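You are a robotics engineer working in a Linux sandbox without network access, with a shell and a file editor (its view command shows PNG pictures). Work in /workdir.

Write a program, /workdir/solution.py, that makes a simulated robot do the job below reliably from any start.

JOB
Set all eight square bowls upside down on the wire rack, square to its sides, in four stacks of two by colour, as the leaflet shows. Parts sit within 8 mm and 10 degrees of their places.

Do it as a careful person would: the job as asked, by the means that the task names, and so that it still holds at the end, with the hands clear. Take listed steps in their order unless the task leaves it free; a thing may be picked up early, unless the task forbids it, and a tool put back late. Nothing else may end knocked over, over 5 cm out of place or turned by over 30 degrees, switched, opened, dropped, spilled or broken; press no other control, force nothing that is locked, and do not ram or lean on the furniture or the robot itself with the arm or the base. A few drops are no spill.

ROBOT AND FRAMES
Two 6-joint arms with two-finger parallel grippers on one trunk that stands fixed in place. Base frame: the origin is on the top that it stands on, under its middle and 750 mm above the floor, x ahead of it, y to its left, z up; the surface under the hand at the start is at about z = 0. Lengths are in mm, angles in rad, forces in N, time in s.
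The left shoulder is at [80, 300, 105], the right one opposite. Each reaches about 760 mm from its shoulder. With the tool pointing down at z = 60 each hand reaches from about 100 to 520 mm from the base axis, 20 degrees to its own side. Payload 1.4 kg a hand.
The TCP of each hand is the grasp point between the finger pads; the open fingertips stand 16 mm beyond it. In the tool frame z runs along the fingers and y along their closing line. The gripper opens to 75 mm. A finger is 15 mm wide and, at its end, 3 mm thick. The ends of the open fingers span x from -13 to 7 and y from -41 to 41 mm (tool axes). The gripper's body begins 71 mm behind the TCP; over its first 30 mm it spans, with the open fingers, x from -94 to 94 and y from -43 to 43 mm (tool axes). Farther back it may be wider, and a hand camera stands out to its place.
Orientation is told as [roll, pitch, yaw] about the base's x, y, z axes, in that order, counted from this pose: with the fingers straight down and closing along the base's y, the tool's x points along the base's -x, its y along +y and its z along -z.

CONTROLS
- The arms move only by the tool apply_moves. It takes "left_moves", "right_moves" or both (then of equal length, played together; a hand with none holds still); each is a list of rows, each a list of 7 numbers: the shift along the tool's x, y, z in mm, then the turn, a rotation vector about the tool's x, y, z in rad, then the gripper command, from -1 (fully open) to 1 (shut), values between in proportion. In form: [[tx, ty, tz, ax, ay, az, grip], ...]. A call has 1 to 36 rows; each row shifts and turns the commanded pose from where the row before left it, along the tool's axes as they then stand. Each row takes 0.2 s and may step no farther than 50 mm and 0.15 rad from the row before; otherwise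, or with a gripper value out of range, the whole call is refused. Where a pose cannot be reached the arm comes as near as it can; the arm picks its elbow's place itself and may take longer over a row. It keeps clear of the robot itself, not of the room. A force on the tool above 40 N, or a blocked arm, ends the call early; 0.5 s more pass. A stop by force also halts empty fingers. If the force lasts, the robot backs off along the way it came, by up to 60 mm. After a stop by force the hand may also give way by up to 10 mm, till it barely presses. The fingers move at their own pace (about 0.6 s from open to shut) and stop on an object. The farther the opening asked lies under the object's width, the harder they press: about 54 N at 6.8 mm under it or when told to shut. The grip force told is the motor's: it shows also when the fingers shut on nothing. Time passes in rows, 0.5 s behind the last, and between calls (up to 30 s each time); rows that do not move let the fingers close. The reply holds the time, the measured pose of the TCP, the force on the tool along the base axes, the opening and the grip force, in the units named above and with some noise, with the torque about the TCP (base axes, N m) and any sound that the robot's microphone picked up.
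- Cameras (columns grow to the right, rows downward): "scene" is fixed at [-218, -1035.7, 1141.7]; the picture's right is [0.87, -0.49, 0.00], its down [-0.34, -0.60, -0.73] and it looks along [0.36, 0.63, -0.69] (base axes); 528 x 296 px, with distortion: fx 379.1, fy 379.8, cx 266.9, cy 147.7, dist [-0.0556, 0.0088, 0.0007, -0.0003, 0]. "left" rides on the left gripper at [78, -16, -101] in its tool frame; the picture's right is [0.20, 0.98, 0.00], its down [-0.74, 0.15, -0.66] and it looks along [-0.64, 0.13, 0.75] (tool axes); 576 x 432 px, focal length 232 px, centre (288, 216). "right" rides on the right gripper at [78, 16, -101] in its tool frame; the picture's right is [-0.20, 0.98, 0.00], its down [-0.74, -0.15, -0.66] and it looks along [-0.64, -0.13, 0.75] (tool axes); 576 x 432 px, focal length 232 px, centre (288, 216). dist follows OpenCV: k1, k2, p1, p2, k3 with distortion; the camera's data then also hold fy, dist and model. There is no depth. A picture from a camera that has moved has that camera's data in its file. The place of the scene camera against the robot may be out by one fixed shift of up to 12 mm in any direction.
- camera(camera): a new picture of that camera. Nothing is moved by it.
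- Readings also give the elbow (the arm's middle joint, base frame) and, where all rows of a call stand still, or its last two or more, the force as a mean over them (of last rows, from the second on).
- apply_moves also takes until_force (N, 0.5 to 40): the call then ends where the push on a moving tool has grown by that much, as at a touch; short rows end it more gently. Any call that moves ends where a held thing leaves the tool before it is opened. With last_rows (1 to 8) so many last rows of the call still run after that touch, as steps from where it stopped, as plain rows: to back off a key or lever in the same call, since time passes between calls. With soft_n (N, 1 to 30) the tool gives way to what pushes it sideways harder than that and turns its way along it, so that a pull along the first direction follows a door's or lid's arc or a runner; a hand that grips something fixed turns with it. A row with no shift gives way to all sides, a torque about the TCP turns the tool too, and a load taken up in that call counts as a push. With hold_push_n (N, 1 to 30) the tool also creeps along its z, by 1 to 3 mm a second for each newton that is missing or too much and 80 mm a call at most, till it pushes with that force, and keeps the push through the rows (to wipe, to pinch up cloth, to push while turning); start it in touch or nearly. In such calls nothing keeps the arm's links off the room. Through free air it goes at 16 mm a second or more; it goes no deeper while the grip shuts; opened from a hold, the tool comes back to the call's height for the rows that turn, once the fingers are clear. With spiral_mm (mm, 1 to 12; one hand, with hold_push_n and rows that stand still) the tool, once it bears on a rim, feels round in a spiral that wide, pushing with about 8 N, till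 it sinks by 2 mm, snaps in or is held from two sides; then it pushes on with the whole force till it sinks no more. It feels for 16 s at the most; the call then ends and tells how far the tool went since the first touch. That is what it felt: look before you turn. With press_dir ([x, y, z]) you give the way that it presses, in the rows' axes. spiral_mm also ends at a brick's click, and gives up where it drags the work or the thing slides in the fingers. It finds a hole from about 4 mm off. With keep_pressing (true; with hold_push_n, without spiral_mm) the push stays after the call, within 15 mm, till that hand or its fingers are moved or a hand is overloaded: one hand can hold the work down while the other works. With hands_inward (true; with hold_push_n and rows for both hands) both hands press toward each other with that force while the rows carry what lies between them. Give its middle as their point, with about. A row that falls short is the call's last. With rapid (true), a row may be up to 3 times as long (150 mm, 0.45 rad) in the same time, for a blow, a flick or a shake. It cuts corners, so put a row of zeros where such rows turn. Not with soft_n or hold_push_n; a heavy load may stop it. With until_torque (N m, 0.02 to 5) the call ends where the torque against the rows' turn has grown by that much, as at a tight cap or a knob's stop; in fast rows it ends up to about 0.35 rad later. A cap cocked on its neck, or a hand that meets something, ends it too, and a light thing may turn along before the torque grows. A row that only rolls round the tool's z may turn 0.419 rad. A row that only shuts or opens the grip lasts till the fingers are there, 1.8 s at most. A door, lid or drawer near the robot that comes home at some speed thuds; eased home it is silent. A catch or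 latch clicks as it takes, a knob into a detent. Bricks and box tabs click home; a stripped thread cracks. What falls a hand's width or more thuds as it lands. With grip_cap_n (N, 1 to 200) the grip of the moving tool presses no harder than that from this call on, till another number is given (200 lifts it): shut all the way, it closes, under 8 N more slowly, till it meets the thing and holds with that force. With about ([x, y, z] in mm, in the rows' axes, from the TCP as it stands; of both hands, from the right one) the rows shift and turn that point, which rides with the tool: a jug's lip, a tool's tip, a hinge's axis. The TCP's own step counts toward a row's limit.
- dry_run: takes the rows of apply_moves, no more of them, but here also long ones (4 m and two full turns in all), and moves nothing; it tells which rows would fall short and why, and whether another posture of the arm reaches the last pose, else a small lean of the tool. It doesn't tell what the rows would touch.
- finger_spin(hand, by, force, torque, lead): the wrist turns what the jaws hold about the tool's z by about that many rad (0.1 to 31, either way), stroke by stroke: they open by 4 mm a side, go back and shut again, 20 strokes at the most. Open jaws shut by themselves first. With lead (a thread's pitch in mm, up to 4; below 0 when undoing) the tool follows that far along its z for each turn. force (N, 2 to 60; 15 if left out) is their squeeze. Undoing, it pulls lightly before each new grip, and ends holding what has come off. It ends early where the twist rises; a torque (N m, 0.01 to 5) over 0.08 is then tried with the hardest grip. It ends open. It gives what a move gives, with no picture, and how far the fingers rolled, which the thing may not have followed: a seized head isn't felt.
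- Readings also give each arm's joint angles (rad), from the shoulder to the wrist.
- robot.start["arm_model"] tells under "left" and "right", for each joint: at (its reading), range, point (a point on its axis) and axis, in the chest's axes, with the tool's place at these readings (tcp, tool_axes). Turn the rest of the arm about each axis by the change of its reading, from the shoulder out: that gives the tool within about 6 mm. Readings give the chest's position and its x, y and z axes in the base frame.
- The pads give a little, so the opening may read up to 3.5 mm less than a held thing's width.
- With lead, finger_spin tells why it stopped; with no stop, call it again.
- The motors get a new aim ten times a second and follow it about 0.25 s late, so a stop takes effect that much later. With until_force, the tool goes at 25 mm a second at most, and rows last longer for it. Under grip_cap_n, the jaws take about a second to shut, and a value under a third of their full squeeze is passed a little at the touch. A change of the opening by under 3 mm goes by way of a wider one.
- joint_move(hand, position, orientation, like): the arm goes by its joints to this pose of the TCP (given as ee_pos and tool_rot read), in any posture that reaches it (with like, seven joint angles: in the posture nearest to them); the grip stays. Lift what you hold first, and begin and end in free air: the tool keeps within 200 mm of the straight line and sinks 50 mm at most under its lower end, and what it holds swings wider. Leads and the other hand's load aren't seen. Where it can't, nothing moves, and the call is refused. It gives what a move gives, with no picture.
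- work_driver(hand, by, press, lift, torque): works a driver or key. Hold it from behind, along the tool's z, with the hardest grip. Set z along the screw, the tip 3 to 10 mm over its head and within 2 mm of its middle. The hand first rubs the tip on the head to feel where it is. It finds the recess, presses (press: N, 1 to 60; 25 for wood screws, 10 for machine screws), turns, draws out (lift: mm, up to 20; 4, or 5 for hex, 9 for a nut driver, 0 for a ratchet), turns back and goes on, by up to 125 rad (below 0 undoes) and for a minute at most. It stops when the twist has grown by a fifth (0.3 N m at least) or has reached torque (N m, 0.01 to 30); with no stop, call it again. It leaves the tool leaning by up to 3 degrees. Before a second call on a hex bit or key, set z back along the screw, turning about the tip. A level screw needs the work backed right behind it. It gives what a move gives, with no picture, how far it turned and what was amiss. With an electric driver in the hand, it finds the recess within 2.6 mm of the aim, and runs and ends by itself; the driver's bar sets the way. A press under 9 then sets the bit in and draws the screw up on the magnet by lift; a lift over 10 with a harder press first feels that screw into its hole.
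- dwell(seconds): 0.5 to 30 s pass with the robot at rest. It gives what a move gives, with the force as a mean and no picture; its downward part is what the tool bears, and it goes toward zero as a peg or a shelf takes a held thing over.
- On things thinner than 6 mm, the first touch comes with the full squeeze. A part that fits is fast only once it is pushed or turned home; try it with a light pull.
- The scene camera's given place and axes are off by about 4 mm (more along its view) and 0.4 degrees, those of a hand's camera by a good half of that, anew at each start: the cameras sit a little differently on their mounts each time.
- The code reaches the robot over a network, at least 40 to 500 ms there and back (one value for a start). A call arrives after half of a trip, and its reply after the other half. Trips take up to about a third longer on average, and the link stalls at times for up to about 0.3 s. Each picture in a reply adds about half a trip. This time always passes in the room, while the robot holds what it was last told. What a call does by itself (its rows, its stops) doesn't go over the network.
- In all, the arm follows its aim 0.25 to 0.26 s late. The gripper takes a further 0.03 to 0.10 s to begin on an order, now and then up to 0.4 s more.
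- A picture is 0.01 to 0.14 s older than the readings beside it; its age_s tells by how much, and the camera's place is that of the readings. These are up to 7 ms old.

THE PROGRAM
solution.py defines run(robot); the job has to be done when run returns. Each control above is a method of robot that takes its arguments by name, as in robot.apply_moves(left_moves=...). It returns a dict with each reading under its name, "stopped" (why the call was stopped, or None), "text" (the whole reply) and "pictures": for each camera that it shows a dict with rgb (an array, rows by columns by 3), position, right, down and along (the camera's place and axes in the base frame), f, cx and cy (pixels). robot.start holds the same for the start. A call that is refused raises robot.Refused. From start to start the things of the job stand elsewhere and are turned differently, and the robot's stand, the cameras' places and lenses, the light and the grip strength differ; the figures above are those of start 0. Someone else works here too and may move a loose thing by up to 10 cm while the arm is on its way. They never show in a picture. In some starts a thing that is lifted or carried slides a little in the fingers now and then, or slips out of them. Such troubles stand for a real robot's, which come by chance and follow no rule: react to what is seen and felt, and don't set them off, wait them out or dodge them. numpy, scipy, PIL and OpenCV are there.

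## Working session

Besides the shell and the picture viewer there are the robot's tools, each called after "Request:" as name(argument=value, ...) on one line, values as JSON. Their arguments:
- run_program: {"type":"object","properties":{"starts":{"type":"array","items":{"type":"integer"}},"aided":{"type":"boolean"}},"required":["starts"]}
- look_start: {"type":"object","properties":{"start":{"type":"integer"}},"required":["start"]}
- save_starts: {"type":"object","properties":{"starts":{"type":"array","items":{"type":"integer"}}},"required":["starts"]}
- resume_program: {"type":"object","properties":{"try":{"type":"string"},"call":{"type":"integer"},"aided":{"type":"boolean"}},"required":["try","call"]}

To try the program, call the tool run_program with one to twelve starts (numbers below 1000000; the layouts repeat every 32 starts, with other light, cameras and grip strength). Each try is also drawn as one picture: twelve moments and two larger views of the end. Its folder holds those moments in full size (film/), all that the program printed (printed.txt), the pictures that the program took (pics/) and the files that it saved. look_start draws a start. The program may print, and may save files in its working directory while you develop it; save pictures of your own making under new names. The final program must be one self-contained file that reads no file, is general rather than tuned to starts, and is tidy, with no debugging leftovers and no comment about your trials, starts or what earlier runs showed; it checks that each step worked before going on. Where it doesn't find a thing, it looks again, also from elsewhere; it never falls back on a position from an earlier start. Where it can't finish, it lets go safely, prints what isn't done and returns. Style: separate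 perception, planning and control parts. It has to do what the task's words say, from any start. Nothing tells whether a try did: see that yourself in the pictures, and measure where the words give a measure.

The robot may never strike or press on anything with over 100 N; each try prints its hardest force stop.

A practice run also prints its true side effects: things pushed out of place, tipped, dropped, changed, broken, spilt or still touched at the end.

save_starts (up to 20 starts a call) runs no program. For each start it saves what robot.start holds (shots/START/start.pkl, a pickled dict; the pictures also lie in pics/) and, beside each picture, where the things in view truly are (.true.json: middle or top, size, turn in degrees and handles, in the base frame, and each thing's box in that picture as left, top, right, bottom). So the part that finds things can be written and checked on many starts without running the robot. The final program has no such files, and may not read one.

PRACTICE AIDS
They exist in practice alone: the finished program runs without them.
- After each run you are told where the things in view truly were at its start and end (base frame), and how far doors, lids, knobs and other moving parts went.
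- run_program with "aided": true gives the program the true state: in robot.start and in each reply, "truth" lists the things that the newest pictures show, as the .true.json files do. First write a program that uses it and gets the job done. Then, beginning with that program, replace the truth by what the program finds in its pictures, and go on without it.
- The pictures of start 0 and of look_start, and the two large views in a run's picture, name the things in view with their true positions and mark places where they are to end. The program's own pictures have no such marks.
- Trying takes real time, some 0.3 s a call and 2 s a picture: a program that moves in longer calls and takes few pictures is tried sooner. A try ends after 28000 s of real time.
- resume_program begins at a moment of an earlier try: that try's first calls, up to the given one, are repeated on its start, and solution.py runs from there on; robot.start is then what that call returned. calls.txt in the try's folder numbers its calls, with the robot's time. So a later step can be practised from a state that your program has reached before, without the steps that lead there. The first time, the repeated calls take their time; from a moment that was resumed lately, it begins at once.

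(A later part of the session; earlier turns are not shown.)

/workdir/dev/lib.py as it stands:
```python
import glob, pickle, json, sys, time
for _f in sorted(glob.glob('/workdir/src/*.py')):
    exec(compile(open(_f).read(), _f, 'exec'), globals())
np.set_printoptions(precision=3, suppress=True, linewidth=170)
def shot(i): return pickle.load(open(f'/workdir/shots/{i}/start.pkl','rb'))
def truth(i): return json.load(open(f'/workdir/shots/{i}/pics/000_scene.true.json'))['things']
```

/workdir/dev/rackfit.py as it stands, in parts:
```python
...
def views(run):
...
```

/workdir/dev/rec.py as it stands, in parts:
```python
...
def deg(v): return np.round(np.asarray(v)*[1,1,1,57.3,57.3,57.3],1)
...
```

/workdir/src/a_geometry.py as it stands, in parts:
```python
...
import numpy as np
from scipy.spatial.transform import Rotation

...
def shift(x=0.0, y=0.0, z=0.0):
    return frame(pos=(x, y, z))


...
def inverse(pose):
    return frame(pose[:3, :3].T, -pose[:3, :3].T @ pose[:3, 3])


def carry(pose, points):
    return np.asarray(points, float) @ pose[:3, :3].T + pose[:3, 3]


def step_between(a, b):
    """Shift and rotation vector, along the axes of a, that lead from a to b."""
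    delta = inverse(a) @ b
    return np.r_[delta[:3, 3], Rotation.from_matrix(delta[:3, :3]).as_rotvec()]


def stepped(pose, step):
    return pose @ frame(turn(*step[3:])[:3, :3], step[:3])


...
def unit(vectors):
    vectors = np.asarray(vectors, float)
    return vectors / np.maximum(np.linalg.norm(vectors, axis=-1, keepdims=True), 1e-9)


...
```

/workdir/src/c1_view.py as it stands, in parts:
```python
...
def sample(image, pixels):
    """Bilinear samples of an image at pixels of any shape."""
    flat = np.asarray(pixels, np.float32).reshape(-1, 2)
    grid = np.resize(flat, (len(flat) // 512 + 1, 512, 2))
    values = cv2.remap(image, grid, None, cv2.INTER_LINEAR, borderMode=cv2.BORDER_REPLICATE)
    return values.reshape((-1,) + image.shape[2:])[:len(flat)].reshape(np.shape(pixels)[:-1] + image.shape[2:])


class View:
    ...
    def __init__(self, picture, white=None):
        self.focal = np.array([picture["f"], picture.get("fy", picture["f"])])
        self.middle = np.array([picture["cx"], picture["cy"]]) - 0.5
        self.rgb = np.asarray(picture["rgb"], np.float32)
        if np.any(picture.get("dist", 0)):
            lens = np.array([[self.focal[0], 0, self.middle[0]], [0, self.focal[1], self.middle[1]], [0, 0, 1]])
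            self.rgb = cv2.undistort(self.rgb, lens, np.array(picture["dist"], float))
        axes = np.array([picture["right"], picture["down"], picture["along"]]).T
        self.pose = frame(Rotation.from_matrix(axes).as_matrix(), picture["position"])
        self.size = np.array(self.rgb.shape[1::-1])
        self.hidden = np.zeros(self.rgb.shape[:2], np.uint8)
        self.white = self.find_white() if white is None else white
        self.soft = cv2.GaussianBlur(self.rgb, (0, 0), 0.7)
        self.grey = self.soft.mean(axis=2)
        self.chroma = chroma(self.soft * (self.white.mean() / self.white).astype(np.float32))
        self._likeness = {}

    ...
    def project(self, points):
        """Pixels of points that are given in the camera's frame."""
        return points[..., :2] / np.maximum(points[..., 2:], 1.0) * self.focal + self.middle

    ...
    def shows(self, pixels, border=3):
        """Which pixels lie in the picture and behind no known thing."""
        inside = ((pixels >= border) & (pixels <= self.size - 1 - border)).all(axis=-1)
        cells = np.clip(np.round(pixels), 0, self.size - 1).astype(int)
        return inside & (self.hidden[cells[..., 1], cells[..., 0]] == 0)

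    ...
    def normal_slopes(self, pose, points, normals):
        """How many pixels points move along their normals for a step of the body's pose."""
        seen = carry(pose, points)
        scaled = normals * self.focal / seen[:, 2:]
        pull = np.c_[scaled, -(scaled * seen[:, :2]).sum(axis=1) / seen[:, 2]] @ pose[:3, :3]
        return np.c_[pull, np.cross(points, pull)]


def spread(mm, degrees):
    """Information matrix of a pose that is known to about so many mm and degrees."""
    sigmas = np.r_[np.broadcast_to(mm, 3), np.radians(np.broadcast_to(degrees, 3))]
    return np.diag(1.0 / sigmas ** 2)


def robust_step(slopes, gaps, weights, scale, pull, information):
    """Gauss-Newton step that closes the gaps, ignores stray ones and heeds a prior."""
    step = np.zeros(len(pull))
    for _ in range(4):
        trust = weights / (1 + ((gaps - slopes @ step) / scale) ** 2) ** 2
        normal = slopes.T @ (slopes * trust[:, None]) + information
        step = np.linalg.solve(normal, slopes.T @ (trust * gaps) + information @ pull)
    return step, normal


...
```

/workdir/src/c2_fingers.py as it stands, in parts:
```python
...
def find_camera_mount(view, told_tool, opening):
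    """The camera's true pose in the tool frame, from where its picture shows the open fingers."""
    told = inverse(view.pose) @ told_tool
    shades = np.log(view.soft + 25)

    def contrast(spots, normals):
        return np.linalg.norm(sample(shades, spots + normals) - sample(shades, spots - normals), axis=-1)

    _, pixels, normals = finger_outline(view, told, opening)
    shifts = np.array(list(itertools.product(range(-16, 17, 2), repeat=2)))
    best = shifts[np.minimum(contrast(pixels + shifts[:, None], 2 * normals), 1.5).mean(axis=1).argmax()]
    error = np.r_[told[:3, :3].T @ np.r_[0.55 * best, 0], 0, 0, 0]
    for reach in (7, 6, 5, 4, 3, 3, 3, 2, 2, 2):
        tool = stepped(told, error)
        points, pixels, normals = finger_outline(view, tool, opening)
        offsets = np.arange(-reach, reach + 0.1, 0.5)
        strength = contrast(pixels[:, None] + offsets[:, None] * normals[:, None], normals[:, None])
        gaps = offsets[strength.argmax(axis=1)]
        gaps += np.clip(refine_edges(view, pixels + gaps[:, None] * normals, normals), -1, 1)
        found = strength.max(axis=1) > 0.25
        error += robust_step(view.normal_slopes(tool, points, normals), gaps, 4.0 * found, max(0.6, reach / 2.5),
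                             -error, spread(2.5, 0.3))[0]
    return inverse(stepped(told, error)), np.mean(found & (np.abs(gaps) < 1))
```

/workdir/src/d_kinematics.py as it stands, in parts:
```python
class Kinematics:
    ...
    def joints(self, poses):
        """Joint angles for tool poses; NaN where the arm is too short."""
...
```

View /tmp/a.png

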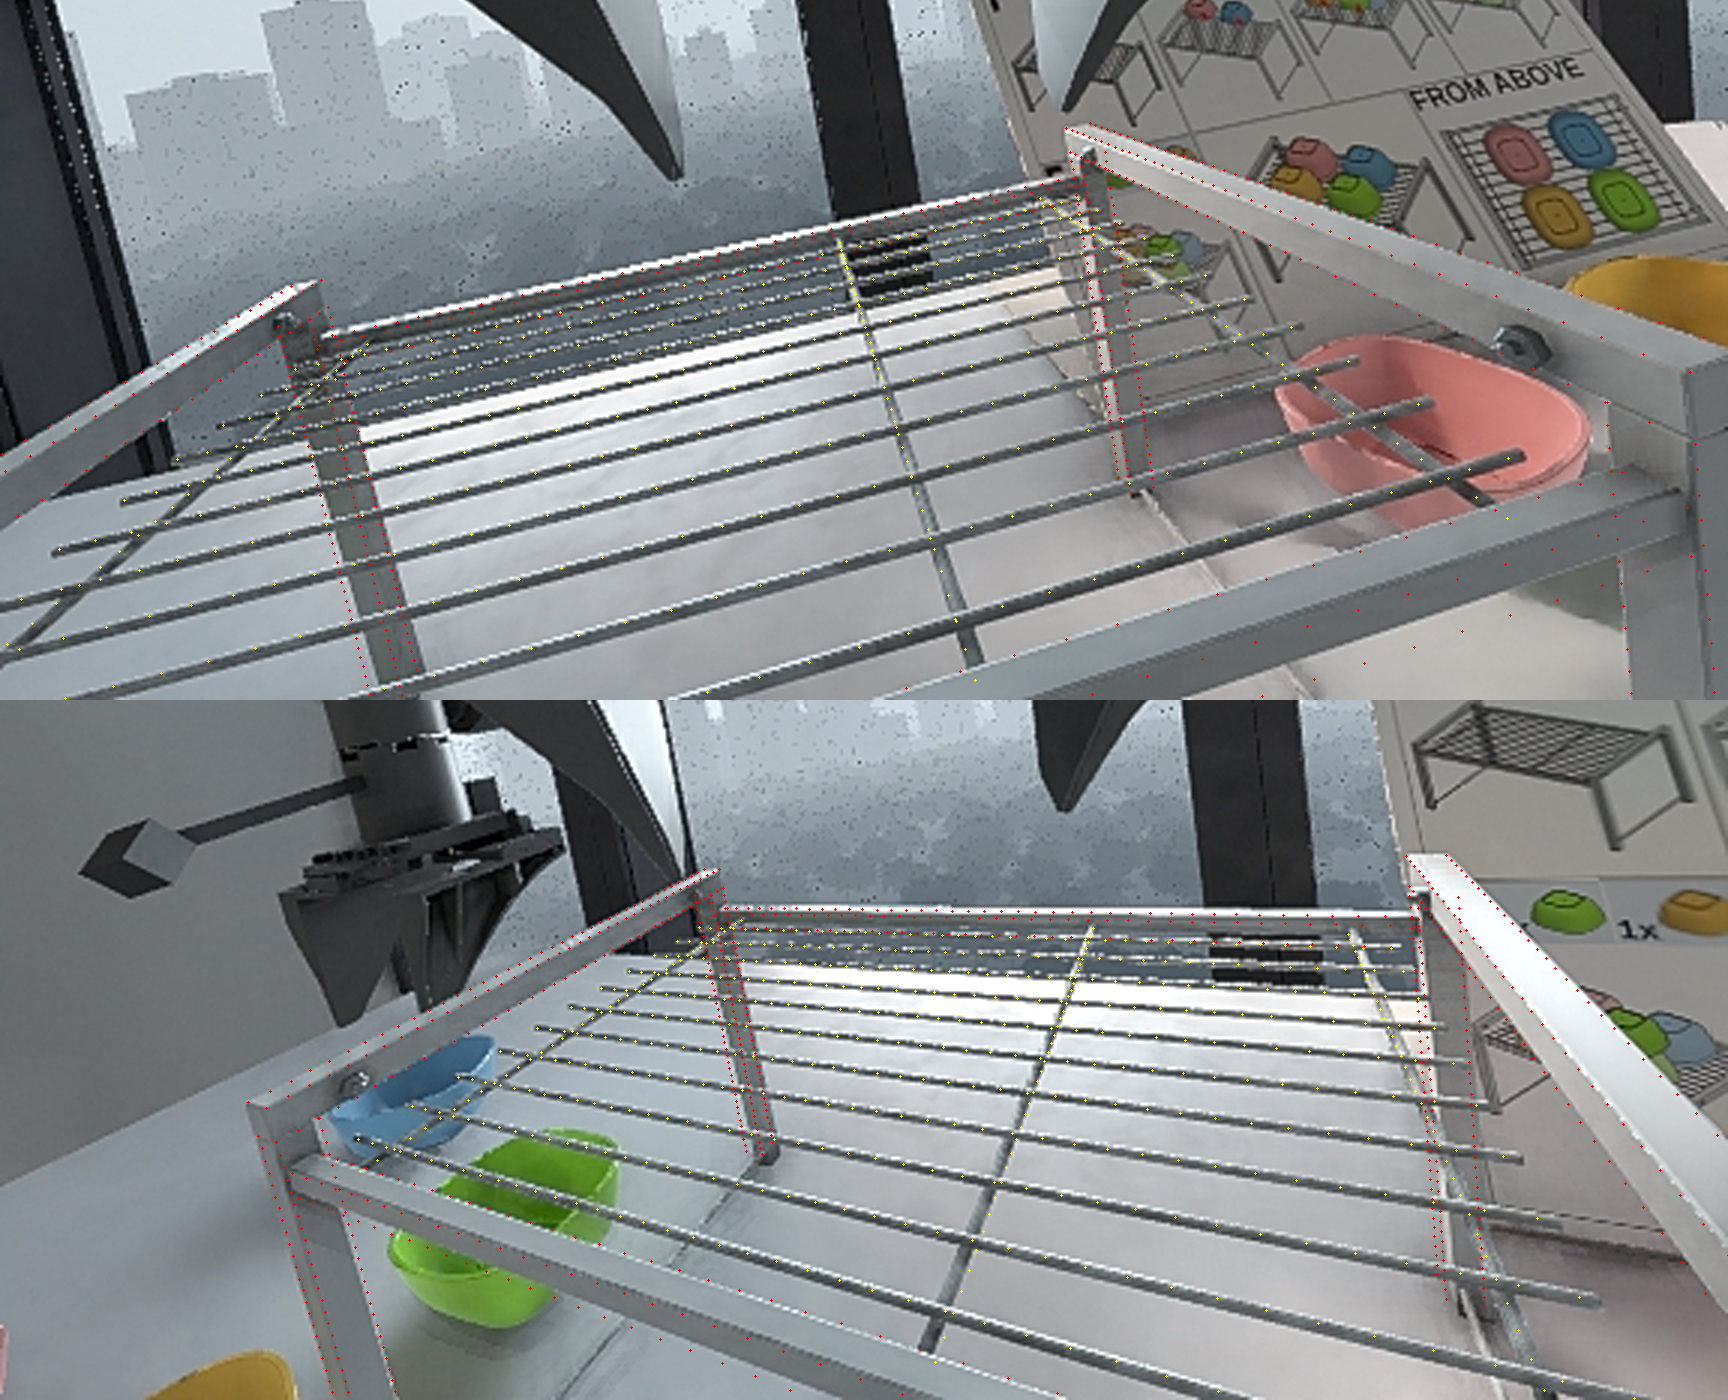

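```bash
cd /workdir && cat >> src/b_world.py <<'EOF'


RACK_BARS = np.array([
    (-105.5, 154, 161, 105.5, 165, 171), (-105.5, -165, 161, 105.5, -154, 171),
    (96, -154, 146, 104, 154, 154), (-104, -154, 146, -96, 154, 154),
    (94.5, 154, 5, 105.5, 165, 160), (94.5, -165, 5, 105.5, -154, 160),
    (-105.5, 154, 5, -94.5, 165, 160), (-105.5, -165, 5, -94.5, -154, 160)]).reshape(-1, 2, 3)
RACK_WIRES = np.array([((x, -145, 148.5), (x, 152, 148.5)) for x in 77.6 - 16.5 * np.arange(11)]
                      + [((-95, y, 145.8), (95, y, 145.8)) for y in (137, -45.4, -133.5)])
WIRE_RADIUS = 1.4
EOF
cat > src/c4_rack.py <<'EOF'
def rack_lines(eye):
    """The rack's wires and those edges of its bars that face an eye, as ends and radii."""
    lines = [(*ends, WIRE_RADIUS) for ends in RACK_WIRES]
    for bar in RACK_BARS:
        along = np.argmax(bar[1] - bar[0])
        first, second = (along + 1) % 3, (along + 2) % 3
        for i, j in itertools.product((0, 1), repeat=2):
            if (eye[first] > bar[i, first]) == i or (eye[second] > bar[j, second]) == j:
                ends = bar.copy()
                ends[:, first], ends[:, second] = bar[i, first], bar[j, second]
                lines.append((*ends, 0.0))
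    return lines


def rack_profiles(view, pose, reach):
    """For short pieces of the rack's lines: their middles, normals, and how well each pixel offset suits them."""
    pieces = []
    for start, end, radius in rack_lines(inverse(pose)[:3, 3]):
        marks = np.linspace(start, end, int(np.linalg.norm(end - start) / 24) + 1)
        pieces += [np.r_[a, b, radius] for a, b in zip(marks, marks[1:])]
    pieces = np.array(pieces)
    first, last = carry(pose, pieces[:, :3]), carry(pose, pieces[:, 3:6])
    a, b = view.project(first), view.project(last)
    lengths = np.linalg.norm(b - a, axis=1)
    use = (np.minimum(first[:, 2], last[:, 2]) > 30) & (lengths > 4) & view.shows((a + b) / 2, 6)
    pieces, a, b, lengths = pieces[use], a[use], b[use], lengths[use]
    along = unit(b - a)
    normals = np.c_[along[:, 1], -along[:, 0]]
    offsets = np.arange(-reach - 10, reach + 10.1, 0.5)
    spots = (a + b)[:, None] / 2 + (np.minimum(lengths, 30)[:, None] * np.linspace(-0.45, 0.45, 6))[..., None] \
        * along[:, None]
    spots = spots[:, None] + offsets[:, None, None] * normals[:, None, None]
    shades = sample(view.shades, spots).mean(axis=2)
    edges = np.linalg.norm(np.roll(shades, 1, axis=1) - np.roll(shades, -1, axis=1), axis=-1)
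    edges = edges / (edges + 0.06)
    half = np.round(2 * pieces[:, 6] * view.focal[0] / first[use, 2]).astype(int).clip(2, 16) * (pieces[:, 6] > 0)
    rows, columns = np.arange(len(pieces))[:, None], np.arange(len(offsets))
    suits = np.sqrt(edges[rows, (columns - half[:, None]) % len(offsets)]
                    * edges[rows, (columns + half[:, None]) % len(offsets)])
    suits -= ndimage.uniform_filter1d(suits, 25, axis=1)
    suits *= ndimage.minimum_filter1d(view.shows(spots).all(axis=2).astype(np.float32), 9, axis=1)
    weights = np.sqrt(np.minimum(lengths, 30) / 30)[:, None]
    return (pieces[:, :3] + pieces[:, 3:6]) / 2, normals, (weights * suits[:, 20:-20]).astype(np.float32)


def anneal(slopes, profiles, pull, information, blurs, count):
    """The step of a pose that lays most pieces on their peaks, by a search from coarse to fine."""
    random = np.random.default_rng(0)
    middle, rows = profiles.shape[1] // 2, np.arange(len(profiles)) * profiles.shape[1]
    stiffness = slopes.T @ slopes / len(slopes)

    def jitter(normal):
        return random.standard_normal((count, 6)) @ np.linalg.cholesky(np.linalg.inv(normal)).T

    steps = jitter(information + stiffness / (middle / 3) ** 2)
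    for blur in blurs:
        table = ndimage.gaussian_filter1d(ndimage.maximum_filter1d(profiles, 2 * int(blur) + 1, axis=1), blur, axis=1)
        table[:, [0, -1]] = 0
        cells = np.clip((2 * steps @ slopes.T + middle + 0.5).astype(np.int32), 0, 2 * middle)
        scores = table.ravel()[cells + rows].sum(axis=1) - 0.3 * (((steps - pull) @ information) * (steps - pull)).sum(1)
        elite = steps[np.argsort(-scores)[:count // 12]]
        steps = np.resize(elite, (count, 6)) + jitter(4 * information + stiffness / (0.35 * blur) ** 2)
        steps[:len(elite)] = elite
    return elite[0]


def fit_rack(view, guess, information, reaches=(36, 8)):
    """Moves a guessed rack until its wires and bars lie on lines of the picture."""
    pose = guess
    for reach in reaches:
        points, normals, profiles = rack_profiles(view, pose, reach)
        if len(points) < 12:
            return Fit(guess, 0.0, 0.0, information)
        blurs = np.geomspace(min(reach / 4, 5), 1, 6 + reach // 3)
        pose = stepped(pose, anneal(view.normal_slopes(pose, points, normals), profiles,
                                    step_between(pose, guess), information, blurs, 150 * reach))
    for reach in (3, 2, 2):
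        points, normals, profiles = rack_profiles(view, pose, reach)
        if len(points) < 12:
            return Fit(guess, 0.0, 0.0, information)
        peaks = np.maximum(profiles - 0.6 * profiles.max(axis=1, keepdims=True), 1e-6)
        gaps = peaks @ np.arange(-reach, reach + 0.1, 0.5) / peaks.sum(axis=1)
        weights = np.clip(profiles.max(axis=1) / 0.2, 0, 1) ** 2
        step, normal = robust_step(view.normal_slopes(pose, points, normals), gaps, weights, 1.2,
                                   step_between(pose, guess), information)
        pose = stepped(pose, step)
    return Fit(pose, len(points) / 300, profiles[:, 2 * reach].mean(), normal)
EOF
python3 - <<'EOF'
import re
s=open('/workdir/src/a_geometry.py').read()
s=s.replace("from scipy.spatial","from scipy import ndimage\nfrom scipy.spatial")
open('/workdir/src/a_geometry.py','w').write(s)
s=open('/workdir/src/c1_view.py').read()
s=s.replace("self.grey = self.soft.mean(axis=2)","self.shades = np.log(self.soft + 25)")
s=s.replace('''def robust_step(''','''def transport(pose):
    """Turns a small step of a frame into the same motion, told as a step of a body at that pose in it."""
    back = inverse(pose)
    rot, cross = back[:3, :3], np.cross(back[:3, 3], back[:3, :3].T).T
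    return np.block([[rot, cross], [np.zeros((3, 3)), rot]])


def seen_with(pose, body, camera):
    """Information on a body's pose in a camera, from that on the body and that on the camera."""
    lever = transport(pose)
    return np.linalg.inv(np.linalg.inv(body) + lever @ np.linalg.inv(camera) @ lever.T)


def robust_step(''')
open('/workdir/src/c1_view.py','w').write(s)
s=open('/workdir/src/c2_fingers.py').read()
s=s.replace("    shades = np.log(view.soft + 25)\n","").replace("sample(shades, spots + normals) - sample(shades, spots - normals), axis=-1)","sample(view.shades, spots + normals) - sample(view.shades, spots - normals), axis=-1)")
open('/workdir/src/c2_fingers.py','w').write(s)
s=open('/workdir/dev/rackfit.py').read()
s=s[:s.index("P0=dict")]+'''
def draw(v,X,sc=1.5,col=(0,0,255),im=None):
    if im is None: im=cv2.resize((255*(v.rgb[...,::-1]/255)**.8).astype('u1'),None,fx=sc,fy=sc,interpolation=cv2.INTER_CUBIC)
    for a,c,r in rack_lines(inverse(X)[:3,3]):
        p=carry(X,np.linspace(a,c,30)); p=p[p[:,2]>20]
        for q in v.project(p): 
            if abs(q).max()<2000: cv2.circle(im,tuple(np.round((q+.5)*sc-.5).astype(int)),1 if sc>2 else 0,col if r==0 else (0,255,255),-1)
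    return im
def grid(ims,cols,out='/tmp/a.png'):
    ims=list(ims)
    while len(ims)%cols: ims.append(np.zeros_like(ims[0]))
    cv2.imwrite(out,np.vstack([np.hstack(ims[i:i+cols]) for i in range(0,len(ims),cols)]))
'''
open('/workdir/dev/rackfit.py','w').write(s)
EOF
cat > /tmp/t.py <<'EOF'
import sys; sys.path.insert(0,'/workdir/dev')
from rackfit import *
V=views('013_start0'); out=[]
for v in V:
    g=inverse(v.pose)@shift(383,-38); t=time.time(); f=fit_rack(v,g,seen_with(g,spread(2,.3),spread(8,2.5)))
    tt=shift(383,-38)@inverse(f.pose)@inverse(v.arm.mount); K=v.arm.kinematics
    print(v.n,round(time.time()-t,2),round(f.seen,2),round(f.matched,3),deg(step_between(v.tool,tt)),np.degrees(K.joints(tt)-K.joints(v.tool)).round(1),K.joints(v.tool).round(1)); out.append(f.pose)
pickle.dump(out,open('/tmp/poses.pkl','wb'))
EOF
python3 /tmp/t.py
```

```text
4 0.18 0.79 0.212 [ 3.3 -3.4 -1.6 -1.1  1.3 -3. ] [-0.4  1.8 -2.9  3.3 -0.1 -4.5] [-1.   0.2  0.8  1.6  0.6 -0.8]
6 0.19 0.89 0.114 [ 5.2 -2.  -1.1 -0.9  0.9 -3. ] [-0.5  0.6 -0.6  1.8  0.1 -4.3] [-1.   0.2  1.1  1.4  0.6 -0.8]
8 0.1 0.37 0.209 [ 2.2 -3.  -1.  -1.   1.6 -3.1] [-0.2  4.2 -8.   6.  -0.1 -4.2] [-0.8  0.5  0.4  1.6  0.5 -0.6]
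10 0.11 0.49 0.17 [ 4.9 -0.5 -0.7  0.3  0.5 -2.6] [-0.  -1.2  2.2 -0.8 -0.6 -2.8] [-0.8  0.4  0.8  1.4  0.4 -0.6]
13 0.2 0.93 0.113 [ 2.8 -1.1 -8.2  0.5  0.7 -2.7] [ 1.2 -0.4 -0.4  2.  -0.8 -1.1] [-0.   0.1  1.6  1.2 -1.2 -1.8]
15 0.22 1.0 0.132 [-1.6 -0.4 -5.3  0.5  1.1 -2.8] [ 1.3 -0.7  1.   0.3 -1.2 -1.7] [-0.1 -0.1  1.5  1.5 -1.  -1.8]
17 0.24 1.05 0.107 [ 4.  -0.3 -7.2  0.4  0.7 -2.4] [ 0.9 -0.6 -0.1  1.7 -0.9 -1.2] [ 0.   0.2  1.4  1.3 -1.2 -1.5]
19 0.21 0.95 0.182 [-1.7  0.9 -3.4  0.7  0.5 -3.1] [ 0.9 -1.   1.5 -0.5 -1.  -2.4] [-0.3  0.1  1.3  1.4 -0.7 -1.4]
21 0.19 0.89 0.178 [ 2.8 -2.1 -4.2 -1.3  0.2 -3.5] [-0.6  0.3 -1.6  2.5  0.5 -3.7] [-0.6 -0.4  1.7  1.  -0.2 -1.3]
23 0.17 0.76 0.185 [ 3.   1.9 -3.4  0.1  0.5 -2.8] [ 0.5 -1.   1.1  0.2 -0.9 -2.5] [-0.5 -0.4  1.7  0.8 -0.3 -1.1]
25 0.21 0.99 0.145 [ 0.1  2.  -3.4  0.6  0.9 -2.9] [ 1.4 -0.5  1.   0.3 -1.9 -1.5] [-0.3 -0.3  1.6  1.1 -0.7 -1.1]
27 0.21 0.88 0.187 [ 3.9 -2.  -1.5 -1.1  0.9 -3.4] [-0.5  0.4 -1.   2.   0.4 -3.8] [-0.9 -0.1  1.4  1.   0.  -0.8]
29 0.23 1.05 0.101 [ 3.7 -1.2 -2.1 -0.5  1.1 -3.1] [-0.2  0.1 -0.4  1.6 -0.2 -3.4] [-0.9 -0.5  1.8  0.9  0.2 -0.6]
31 0.22 0.99 0.174 [ 3.  -4.2 -0.7 -0.2  1.6 -3.4] [-0.2  1.1 -1.7  2.3 -0.  -4.1] [-1.   0.2  1.   1.4  0.3 -0.2]
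33 0.21 0.93 0.153 [ 2.9 -2.4 -4.2  0.2  0.1 -3.5] [ 0.6 -0.6  0.1  0.9 -0.5 -2.9] [-0.3 -0.1  1.2  1.4 -0.5 -0.1]
35 0.22 1.03 0.05 [ 4.8 -3.8 -5.   0.3  0.4 -1.5] [-1.1 -1.1  0.6  1.2  0.7 -2.2] [-1.2 -0.7  2.   0.7  0.4  0.1]
38 0.17 0.74 0.25 [-0.2  6.8 -9.9 -0.5 -3.  -0.2] [ 3.  -1.3  0.7 -1.  -3.1  1.2] [ 0.8 -0.   1.1  1.5 -0.5  0.7]
40 0.2 0.86 0.18 [-0.5  5.8 -9.2 -0.7 -3.4  0. ] [ 2.7 -1.9  1.5 -1.8 -3.1  0.9] [ 0.8 -0.1  1.4  1.3 -0.5  0.7]
42 0.11 0.38 0.185 [  1.8   7.1 -10.4  -0.   -3.9  -0.6] [ 2.8 -3.5  4.5 -3.8 -3.5  0.4] [ 0.6  0.3  0.8  1.5 -0.4  0.5]
44 0.11 0.42 0.228 [-1.   4.8 -8.7  0.  -3.2 -0.2] [ 2.  -2.3  2.5 -2.5 -2.7  0.3] [ 0.6  0.2  1.1  1.2 -0.4  0.5]
46 0.2 0.88 0.22 [-7.9 -5.7 -6.7  2.9  3.2 -1. ] [ 5.4 -2.6  2.4 -3.1 -5.4  3.1] [ 0.8 -0.4  1.3  1.6 -0.  -1.8]
48 0.19 0.82 0.186 [-10.2  -4.  -11.5   3.4   0.6  -0.3] [ 5.8 -0.5 -0.3 -0.1 -5.6  3.3] [ 1.1 -0.5  1.7  1.3 -0.4 -1.2]
50 0.19 0.84 0.151 [-7.5  2.3 -5.   2.8  0.2 -2.4] [ 2.8 -2.6  1.2 -1.8 -3.9  0.7] [ 0.4 -0.3  1.6  1.1  0.5 -0.9]
52 0.21 0.93 0.19 [-4.   2.8 -3.9  2.6 -1.1 -2.3] [ 2.1 -2.3  1.2 -2.1 -3.2  0.5] [ 0.4 -0.3  1.3  1.4  0.5 -0.5]
54 0.23 1.0 0.099 [-13.2   4.2  -8.3   0.9  -1.2   0.4] [ 3.7  1.  -2.9  1.2 -3.4  2.7] [ 1.1 -0.6  1.8  1.1 -0.3 -0.2]
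56 0.22 0.95 0.196 [-5.2  6.5 -7.6  1.6 -2.5 -1.1] [ 3.6 -1.3 -0.1 -0.8 -4.1  1.3] [ 0.6 -0.3  1.4  1.4 -0.   0. ]
58 0.23 0.98 0.201 [-3.7  6.3 -5.5  1.5 -2.8 -1.3] [ 2.8 -1.9  1.2 -1.8 -3.6  0.7] [ 0.7 -0.2  1.4  1.2  0.   0.1]
60 0.18 0.8 0.245 [ 2.1  3.  -3.2  0.8 -1.9 -2.9] [ 1.1 -2.4  1.  -1.2 -2.2 -0.6] [ 0.1 -0.3  1.6  1.1  0.7  0.4]
62 0.23 1.02 0.171 [-2.   9.  -8.   0.2 -2.8 -0.7] [ 3.2 -1.3  0.4 -1.  -3.4  1.1] [ 0.9 -0.2  1.4  1.2 -0.2  0.4]
64 0.2 0.84 0.27 [ 1.2  4.7 -3.3  0.5 -2.3 -2.4] [ 2.  -2.   1.  -1.7 -2.8  0.1] [ 0.3 -0.2  1.2  1.5  0.4  0.4]
66 0.21 0.91 0.206 [ 1.9  3.1 -7.6 -2.4 -1.  -1.9] [ 0.7 -2.4  0.5 -0.9 -1.2 -0.6] [ 0.4 -0.7  1.9  1.   0.3  1.4]
68 0.17 0.74 0.249 [ 4.4  2.1 -8.9 -2.7 -0.4 -1.9] [ 1.  -2.7  0.9 -1.1 -1.4 -0.5] [ 0.3 -0.6  1.8  1.   0.3  1.6]
```

```bash
cd /workdir && cat > /tmp/t2.py <<'EOF'
import sys; sys.path.insert(0,'/workdir/dev')
from rackfit import *
V=views('013_start0'); out=pickle.load(open('/tmp/poses.pkl','rb'))
grid([draw(V[i],out[i],1.5)[:420][::-1,::-1] for i in (0,1,2,4,12,15,20,28)],2)
EOF
python3 /tmp/t2.py
```

```text
(no output)
```

View /tmp/a.png

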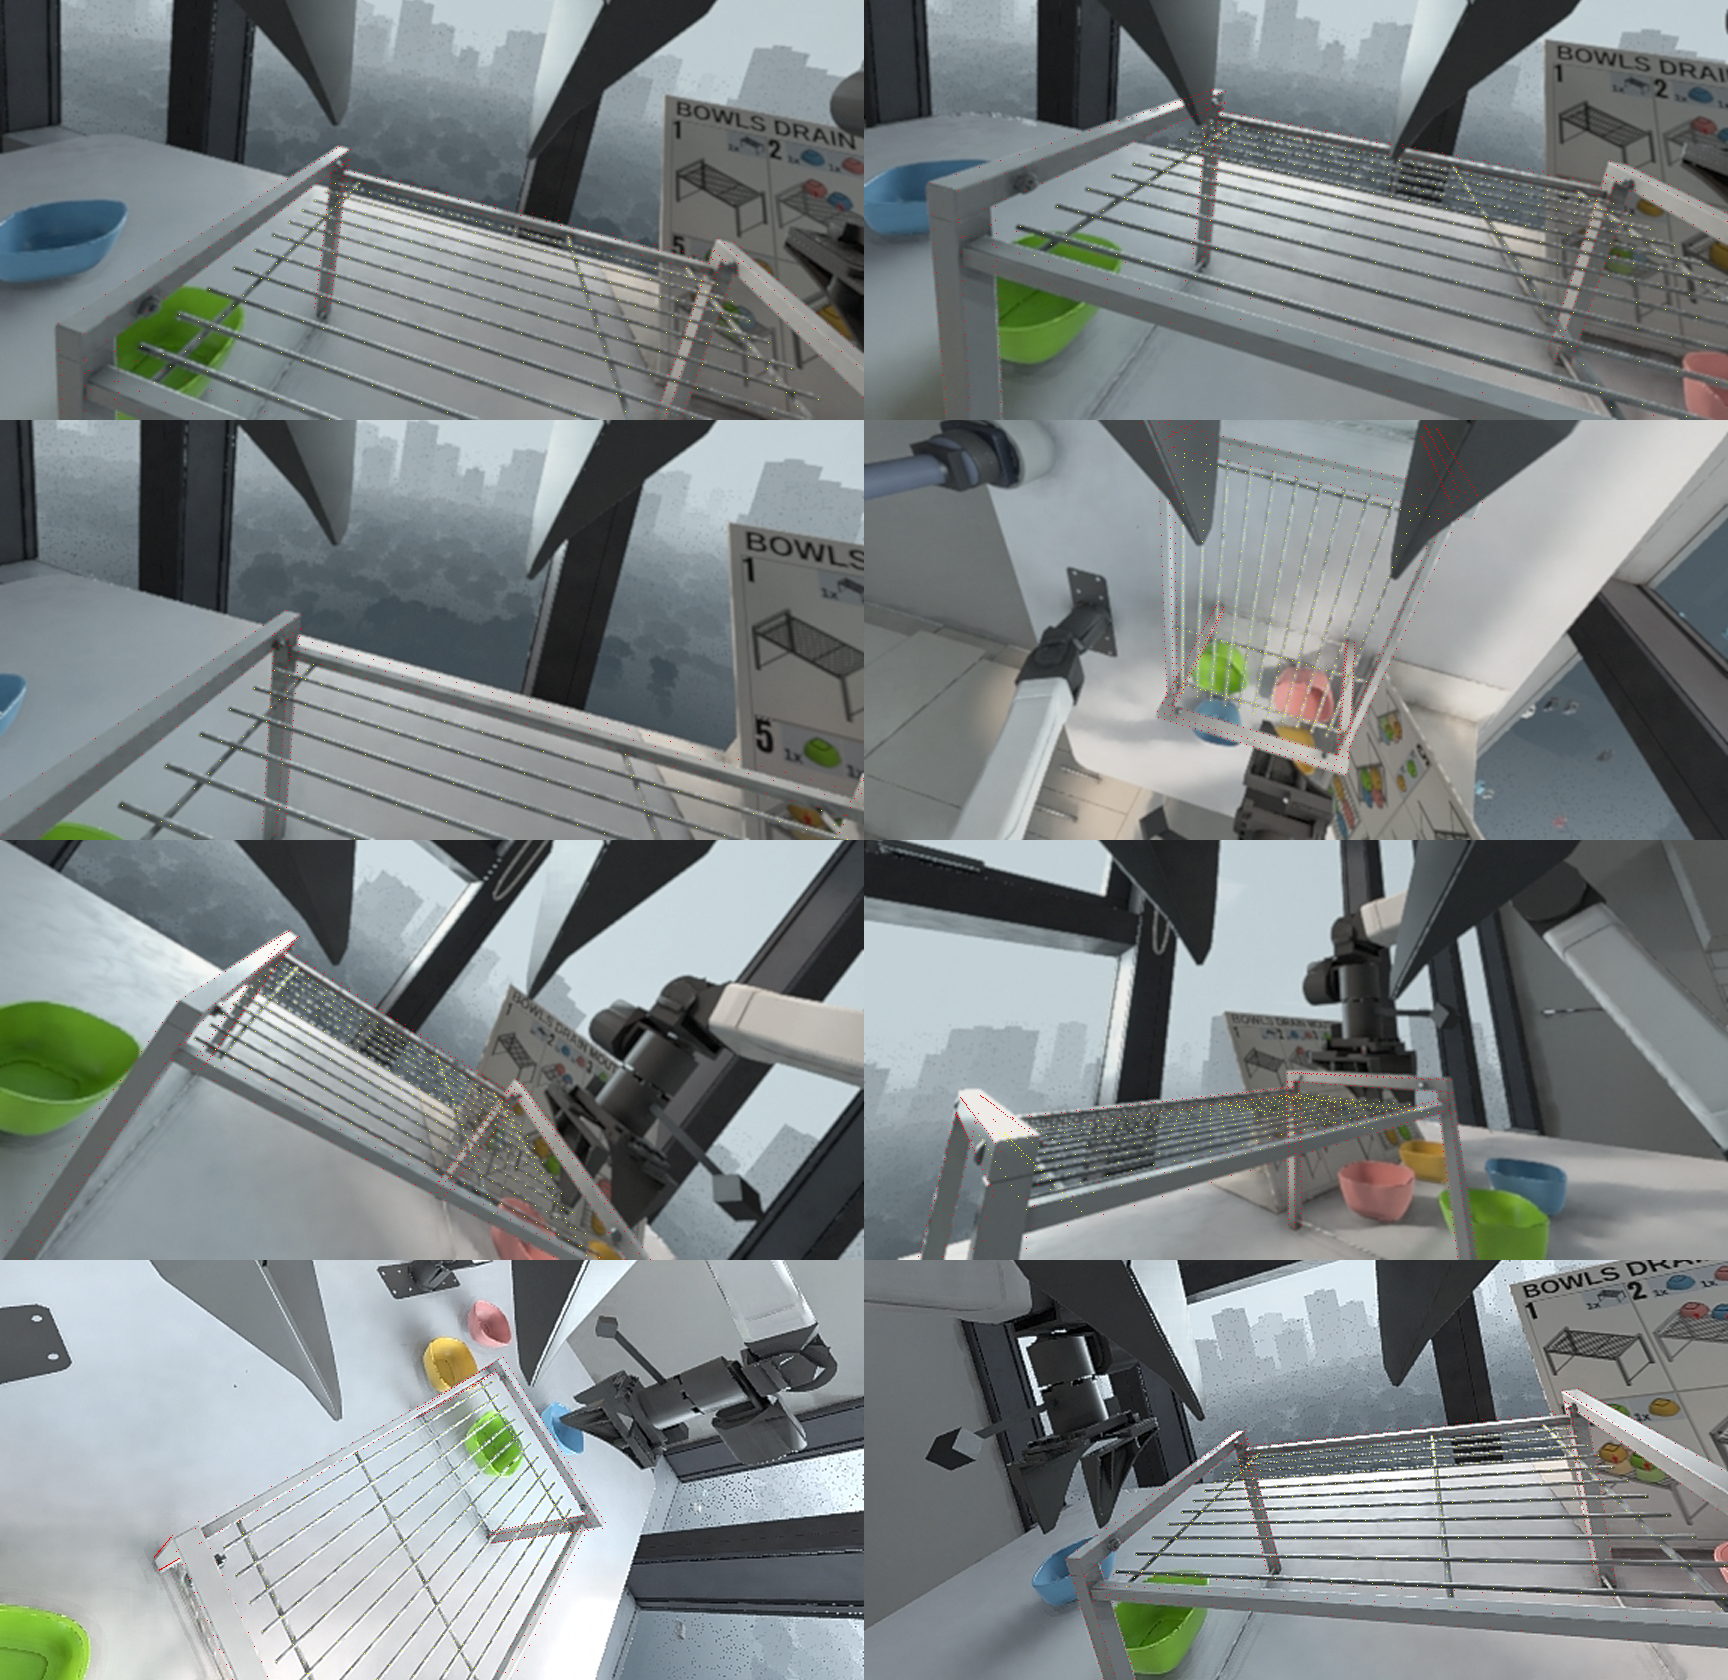

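```bash
cd /workdir
cat > dev/rack_ba.py <<'EOF'
import sys; sys.path.insert(0,'/workdir/dev')
from rackfit import *
import lib
V=views('013_start0'); X=pickle.load(open('/tmp/poses.pkl','rb'))
bars=RACK_BARS.copy(); wires=RACK_WIRES.copy()
# parameters: bars: 2x2 cross-section bounds; wires: 2 cross coordinates
idx={}
def par(key): return idx.setdefault(key,len(idx))
def keys(p):
    for w,(a,b) in enumerate(lib.RACK_WIRES):
        ax=np.argmax(np.abs(b-a)); o=[i for i in range(3) if i!=ax]
        if np.allclose(p[o],a[o],atol=1e-6): return [(('w',w,i),i) for i in o]
    for n,bar in enumerate(lib.RACK_BARS):
        ax=np.argmax(bar[1]-bar[0]); o=[i for i in range(3) if i!=ax]
        if bar[0,ax]<p[ax]<bar[1,ax] and all(np.abs(bar[:,i]-p[i]).min()<1e-6 for i in o): return [(('b',n,int(np.abs(bar[:,i]-p[i]).argmin()),i),i) for i in o]
for it,reach in enumerate([4,4,4,3,3,3,3,2,2,2,2,2]):
    rows=[]
    for k,v in enumerate(V):
        if k==15: continue
        pts,nr,pr=rack_profiles(v,X[k],reach)
        peaks=np.maximum(pr-0.6*pr.max(1,keepdims=True),1e-6); gaps=peaks@np.arange(-reach,reach+.1,.5)/peaks.sum(1); w=np.clip(pr.max(1)/.2,0,1)**2/(1+(gaps/(reach*.5))**2)**2
        J=v.normal_slopes(X[k],pts,nr)
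        for p,j,g,ww in zip(pts,J,gaps,w): rows.append((k,j,g,ww,[(par(key),j[i]) for key,i in keys(p)]))
    n=len(idx); N=n+6*len(V); A=np.zeros((len(rows),N)); b=np.array([r[2] for r in rows]); w=np.array([r[3] for r in rows])
    for i,(k,j,g,ww,ps) in enumerate(rows):
        A[i,n+6*k:n+6*k+6]=j
        for q,val in ps: A[i,q]=val
    pri=np.r_[np.full(n,3.),np.full(6*len(V),1e-3)]
    for key in [('b',0,1,1),('b',1,0,1),('b',0,1,2),('b',1,1,2),('b',4,1,0),('b',5,1,0),('b',6,0,0),('b',7,0,0)]: pri[idx[key]]=1e4
    d=np.linalg.solve(A.T@(A*w[:,None])+np.diag(pri),A.T@(w*b))
    for key,q in idx.items():
        if key[0]=='w': lib.RACK_WIRES[key[1],:,key[2]]+=d[q]
        else: lib.RACK_BARS[key[1],key[2],key[3]]+=d[q]
    X=[stepped(x,d[n+6*k:n+6*k+6]) for k,x in enumerate(X)]
    print(it,np.sqrt((w*b*b).sum()/w.sum()).round(2),w.mean().round(3))
print(lib.RACK_BARS.reshape(-1,6).round(1)); print(lib.RACK_WIRES.reshape(-1,6).round(1))
pickle.dump(X,open('/tmp/poses2.pkl','wb'))
grid([draw(V[i],X[i],3)[:700][::-1,::-1] for i in (17,26)],1)
EOF
python3 dev/rack_ba.py
```

```text
0 0.72 0.617
1 0.68 0.637
2 0.67 0.645
3 0.53 0.618
4 0.52 0.622
5 0.52 0.625
6 0.52 0.627
7 0.38 0.572
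8 0.38 0.575
9 0.38 0.576
10 0.38 0.577
11 0.38 0.577
[[-105.5  153.8  160.3  105.5  165.   171. ]
 [-105.5 -165.   160.1  105.5 -153.7  171. ]
 [  95.7 -154.   148.8  100.2  154.   153.8]
 [-104.1 -154.   144.8  -97.8  154.   151.9]
 [  95.   152.2    5.   105.5  162.6  160. ]
 [  94.3 -165.6    5.   105.5 -154.3  160. ]
 [-105.5  152.4    5.   -95.5  163.8  160. ]
 [-105.5 -165.4    5.   -94.8 -154.3  160. ]]
[[  78.6 -145.   149.    78.6  152.   149. ]
 [  62.2 -145.   148.4   62.2  152.   148.4]
 [  45.7 -145.   148.1   45.7  152.   148.1]
 [  29.2 -145.   147.9   29.2  152.   147.9]
 [  12.5 -145.   147.9   12.5  152.   147.9]
 [  -4.1 -145.   148.    -4.1  152.   148. ]
 [ -20.5 -145.   147.8  -20.5  152.   147.8]
 [ -37.  -145.   147.7  -37.   152.   147.7]
 [ -53.7 -145.   147.8  -53.7  152.   147.8]
 [ -70.3 -145.   147.9  -70.3  152.   147.9]
 [ -87.  -145.   148.   -87.   152.   148. ]
 [ -95.   137.   145.1   95.   137.   145.1]
 [ -95.   -44.7  145.3   95.   -44.7  145.3]
 [ -95.  -133.9  145.6   95.  -133.9  145.6]]
```

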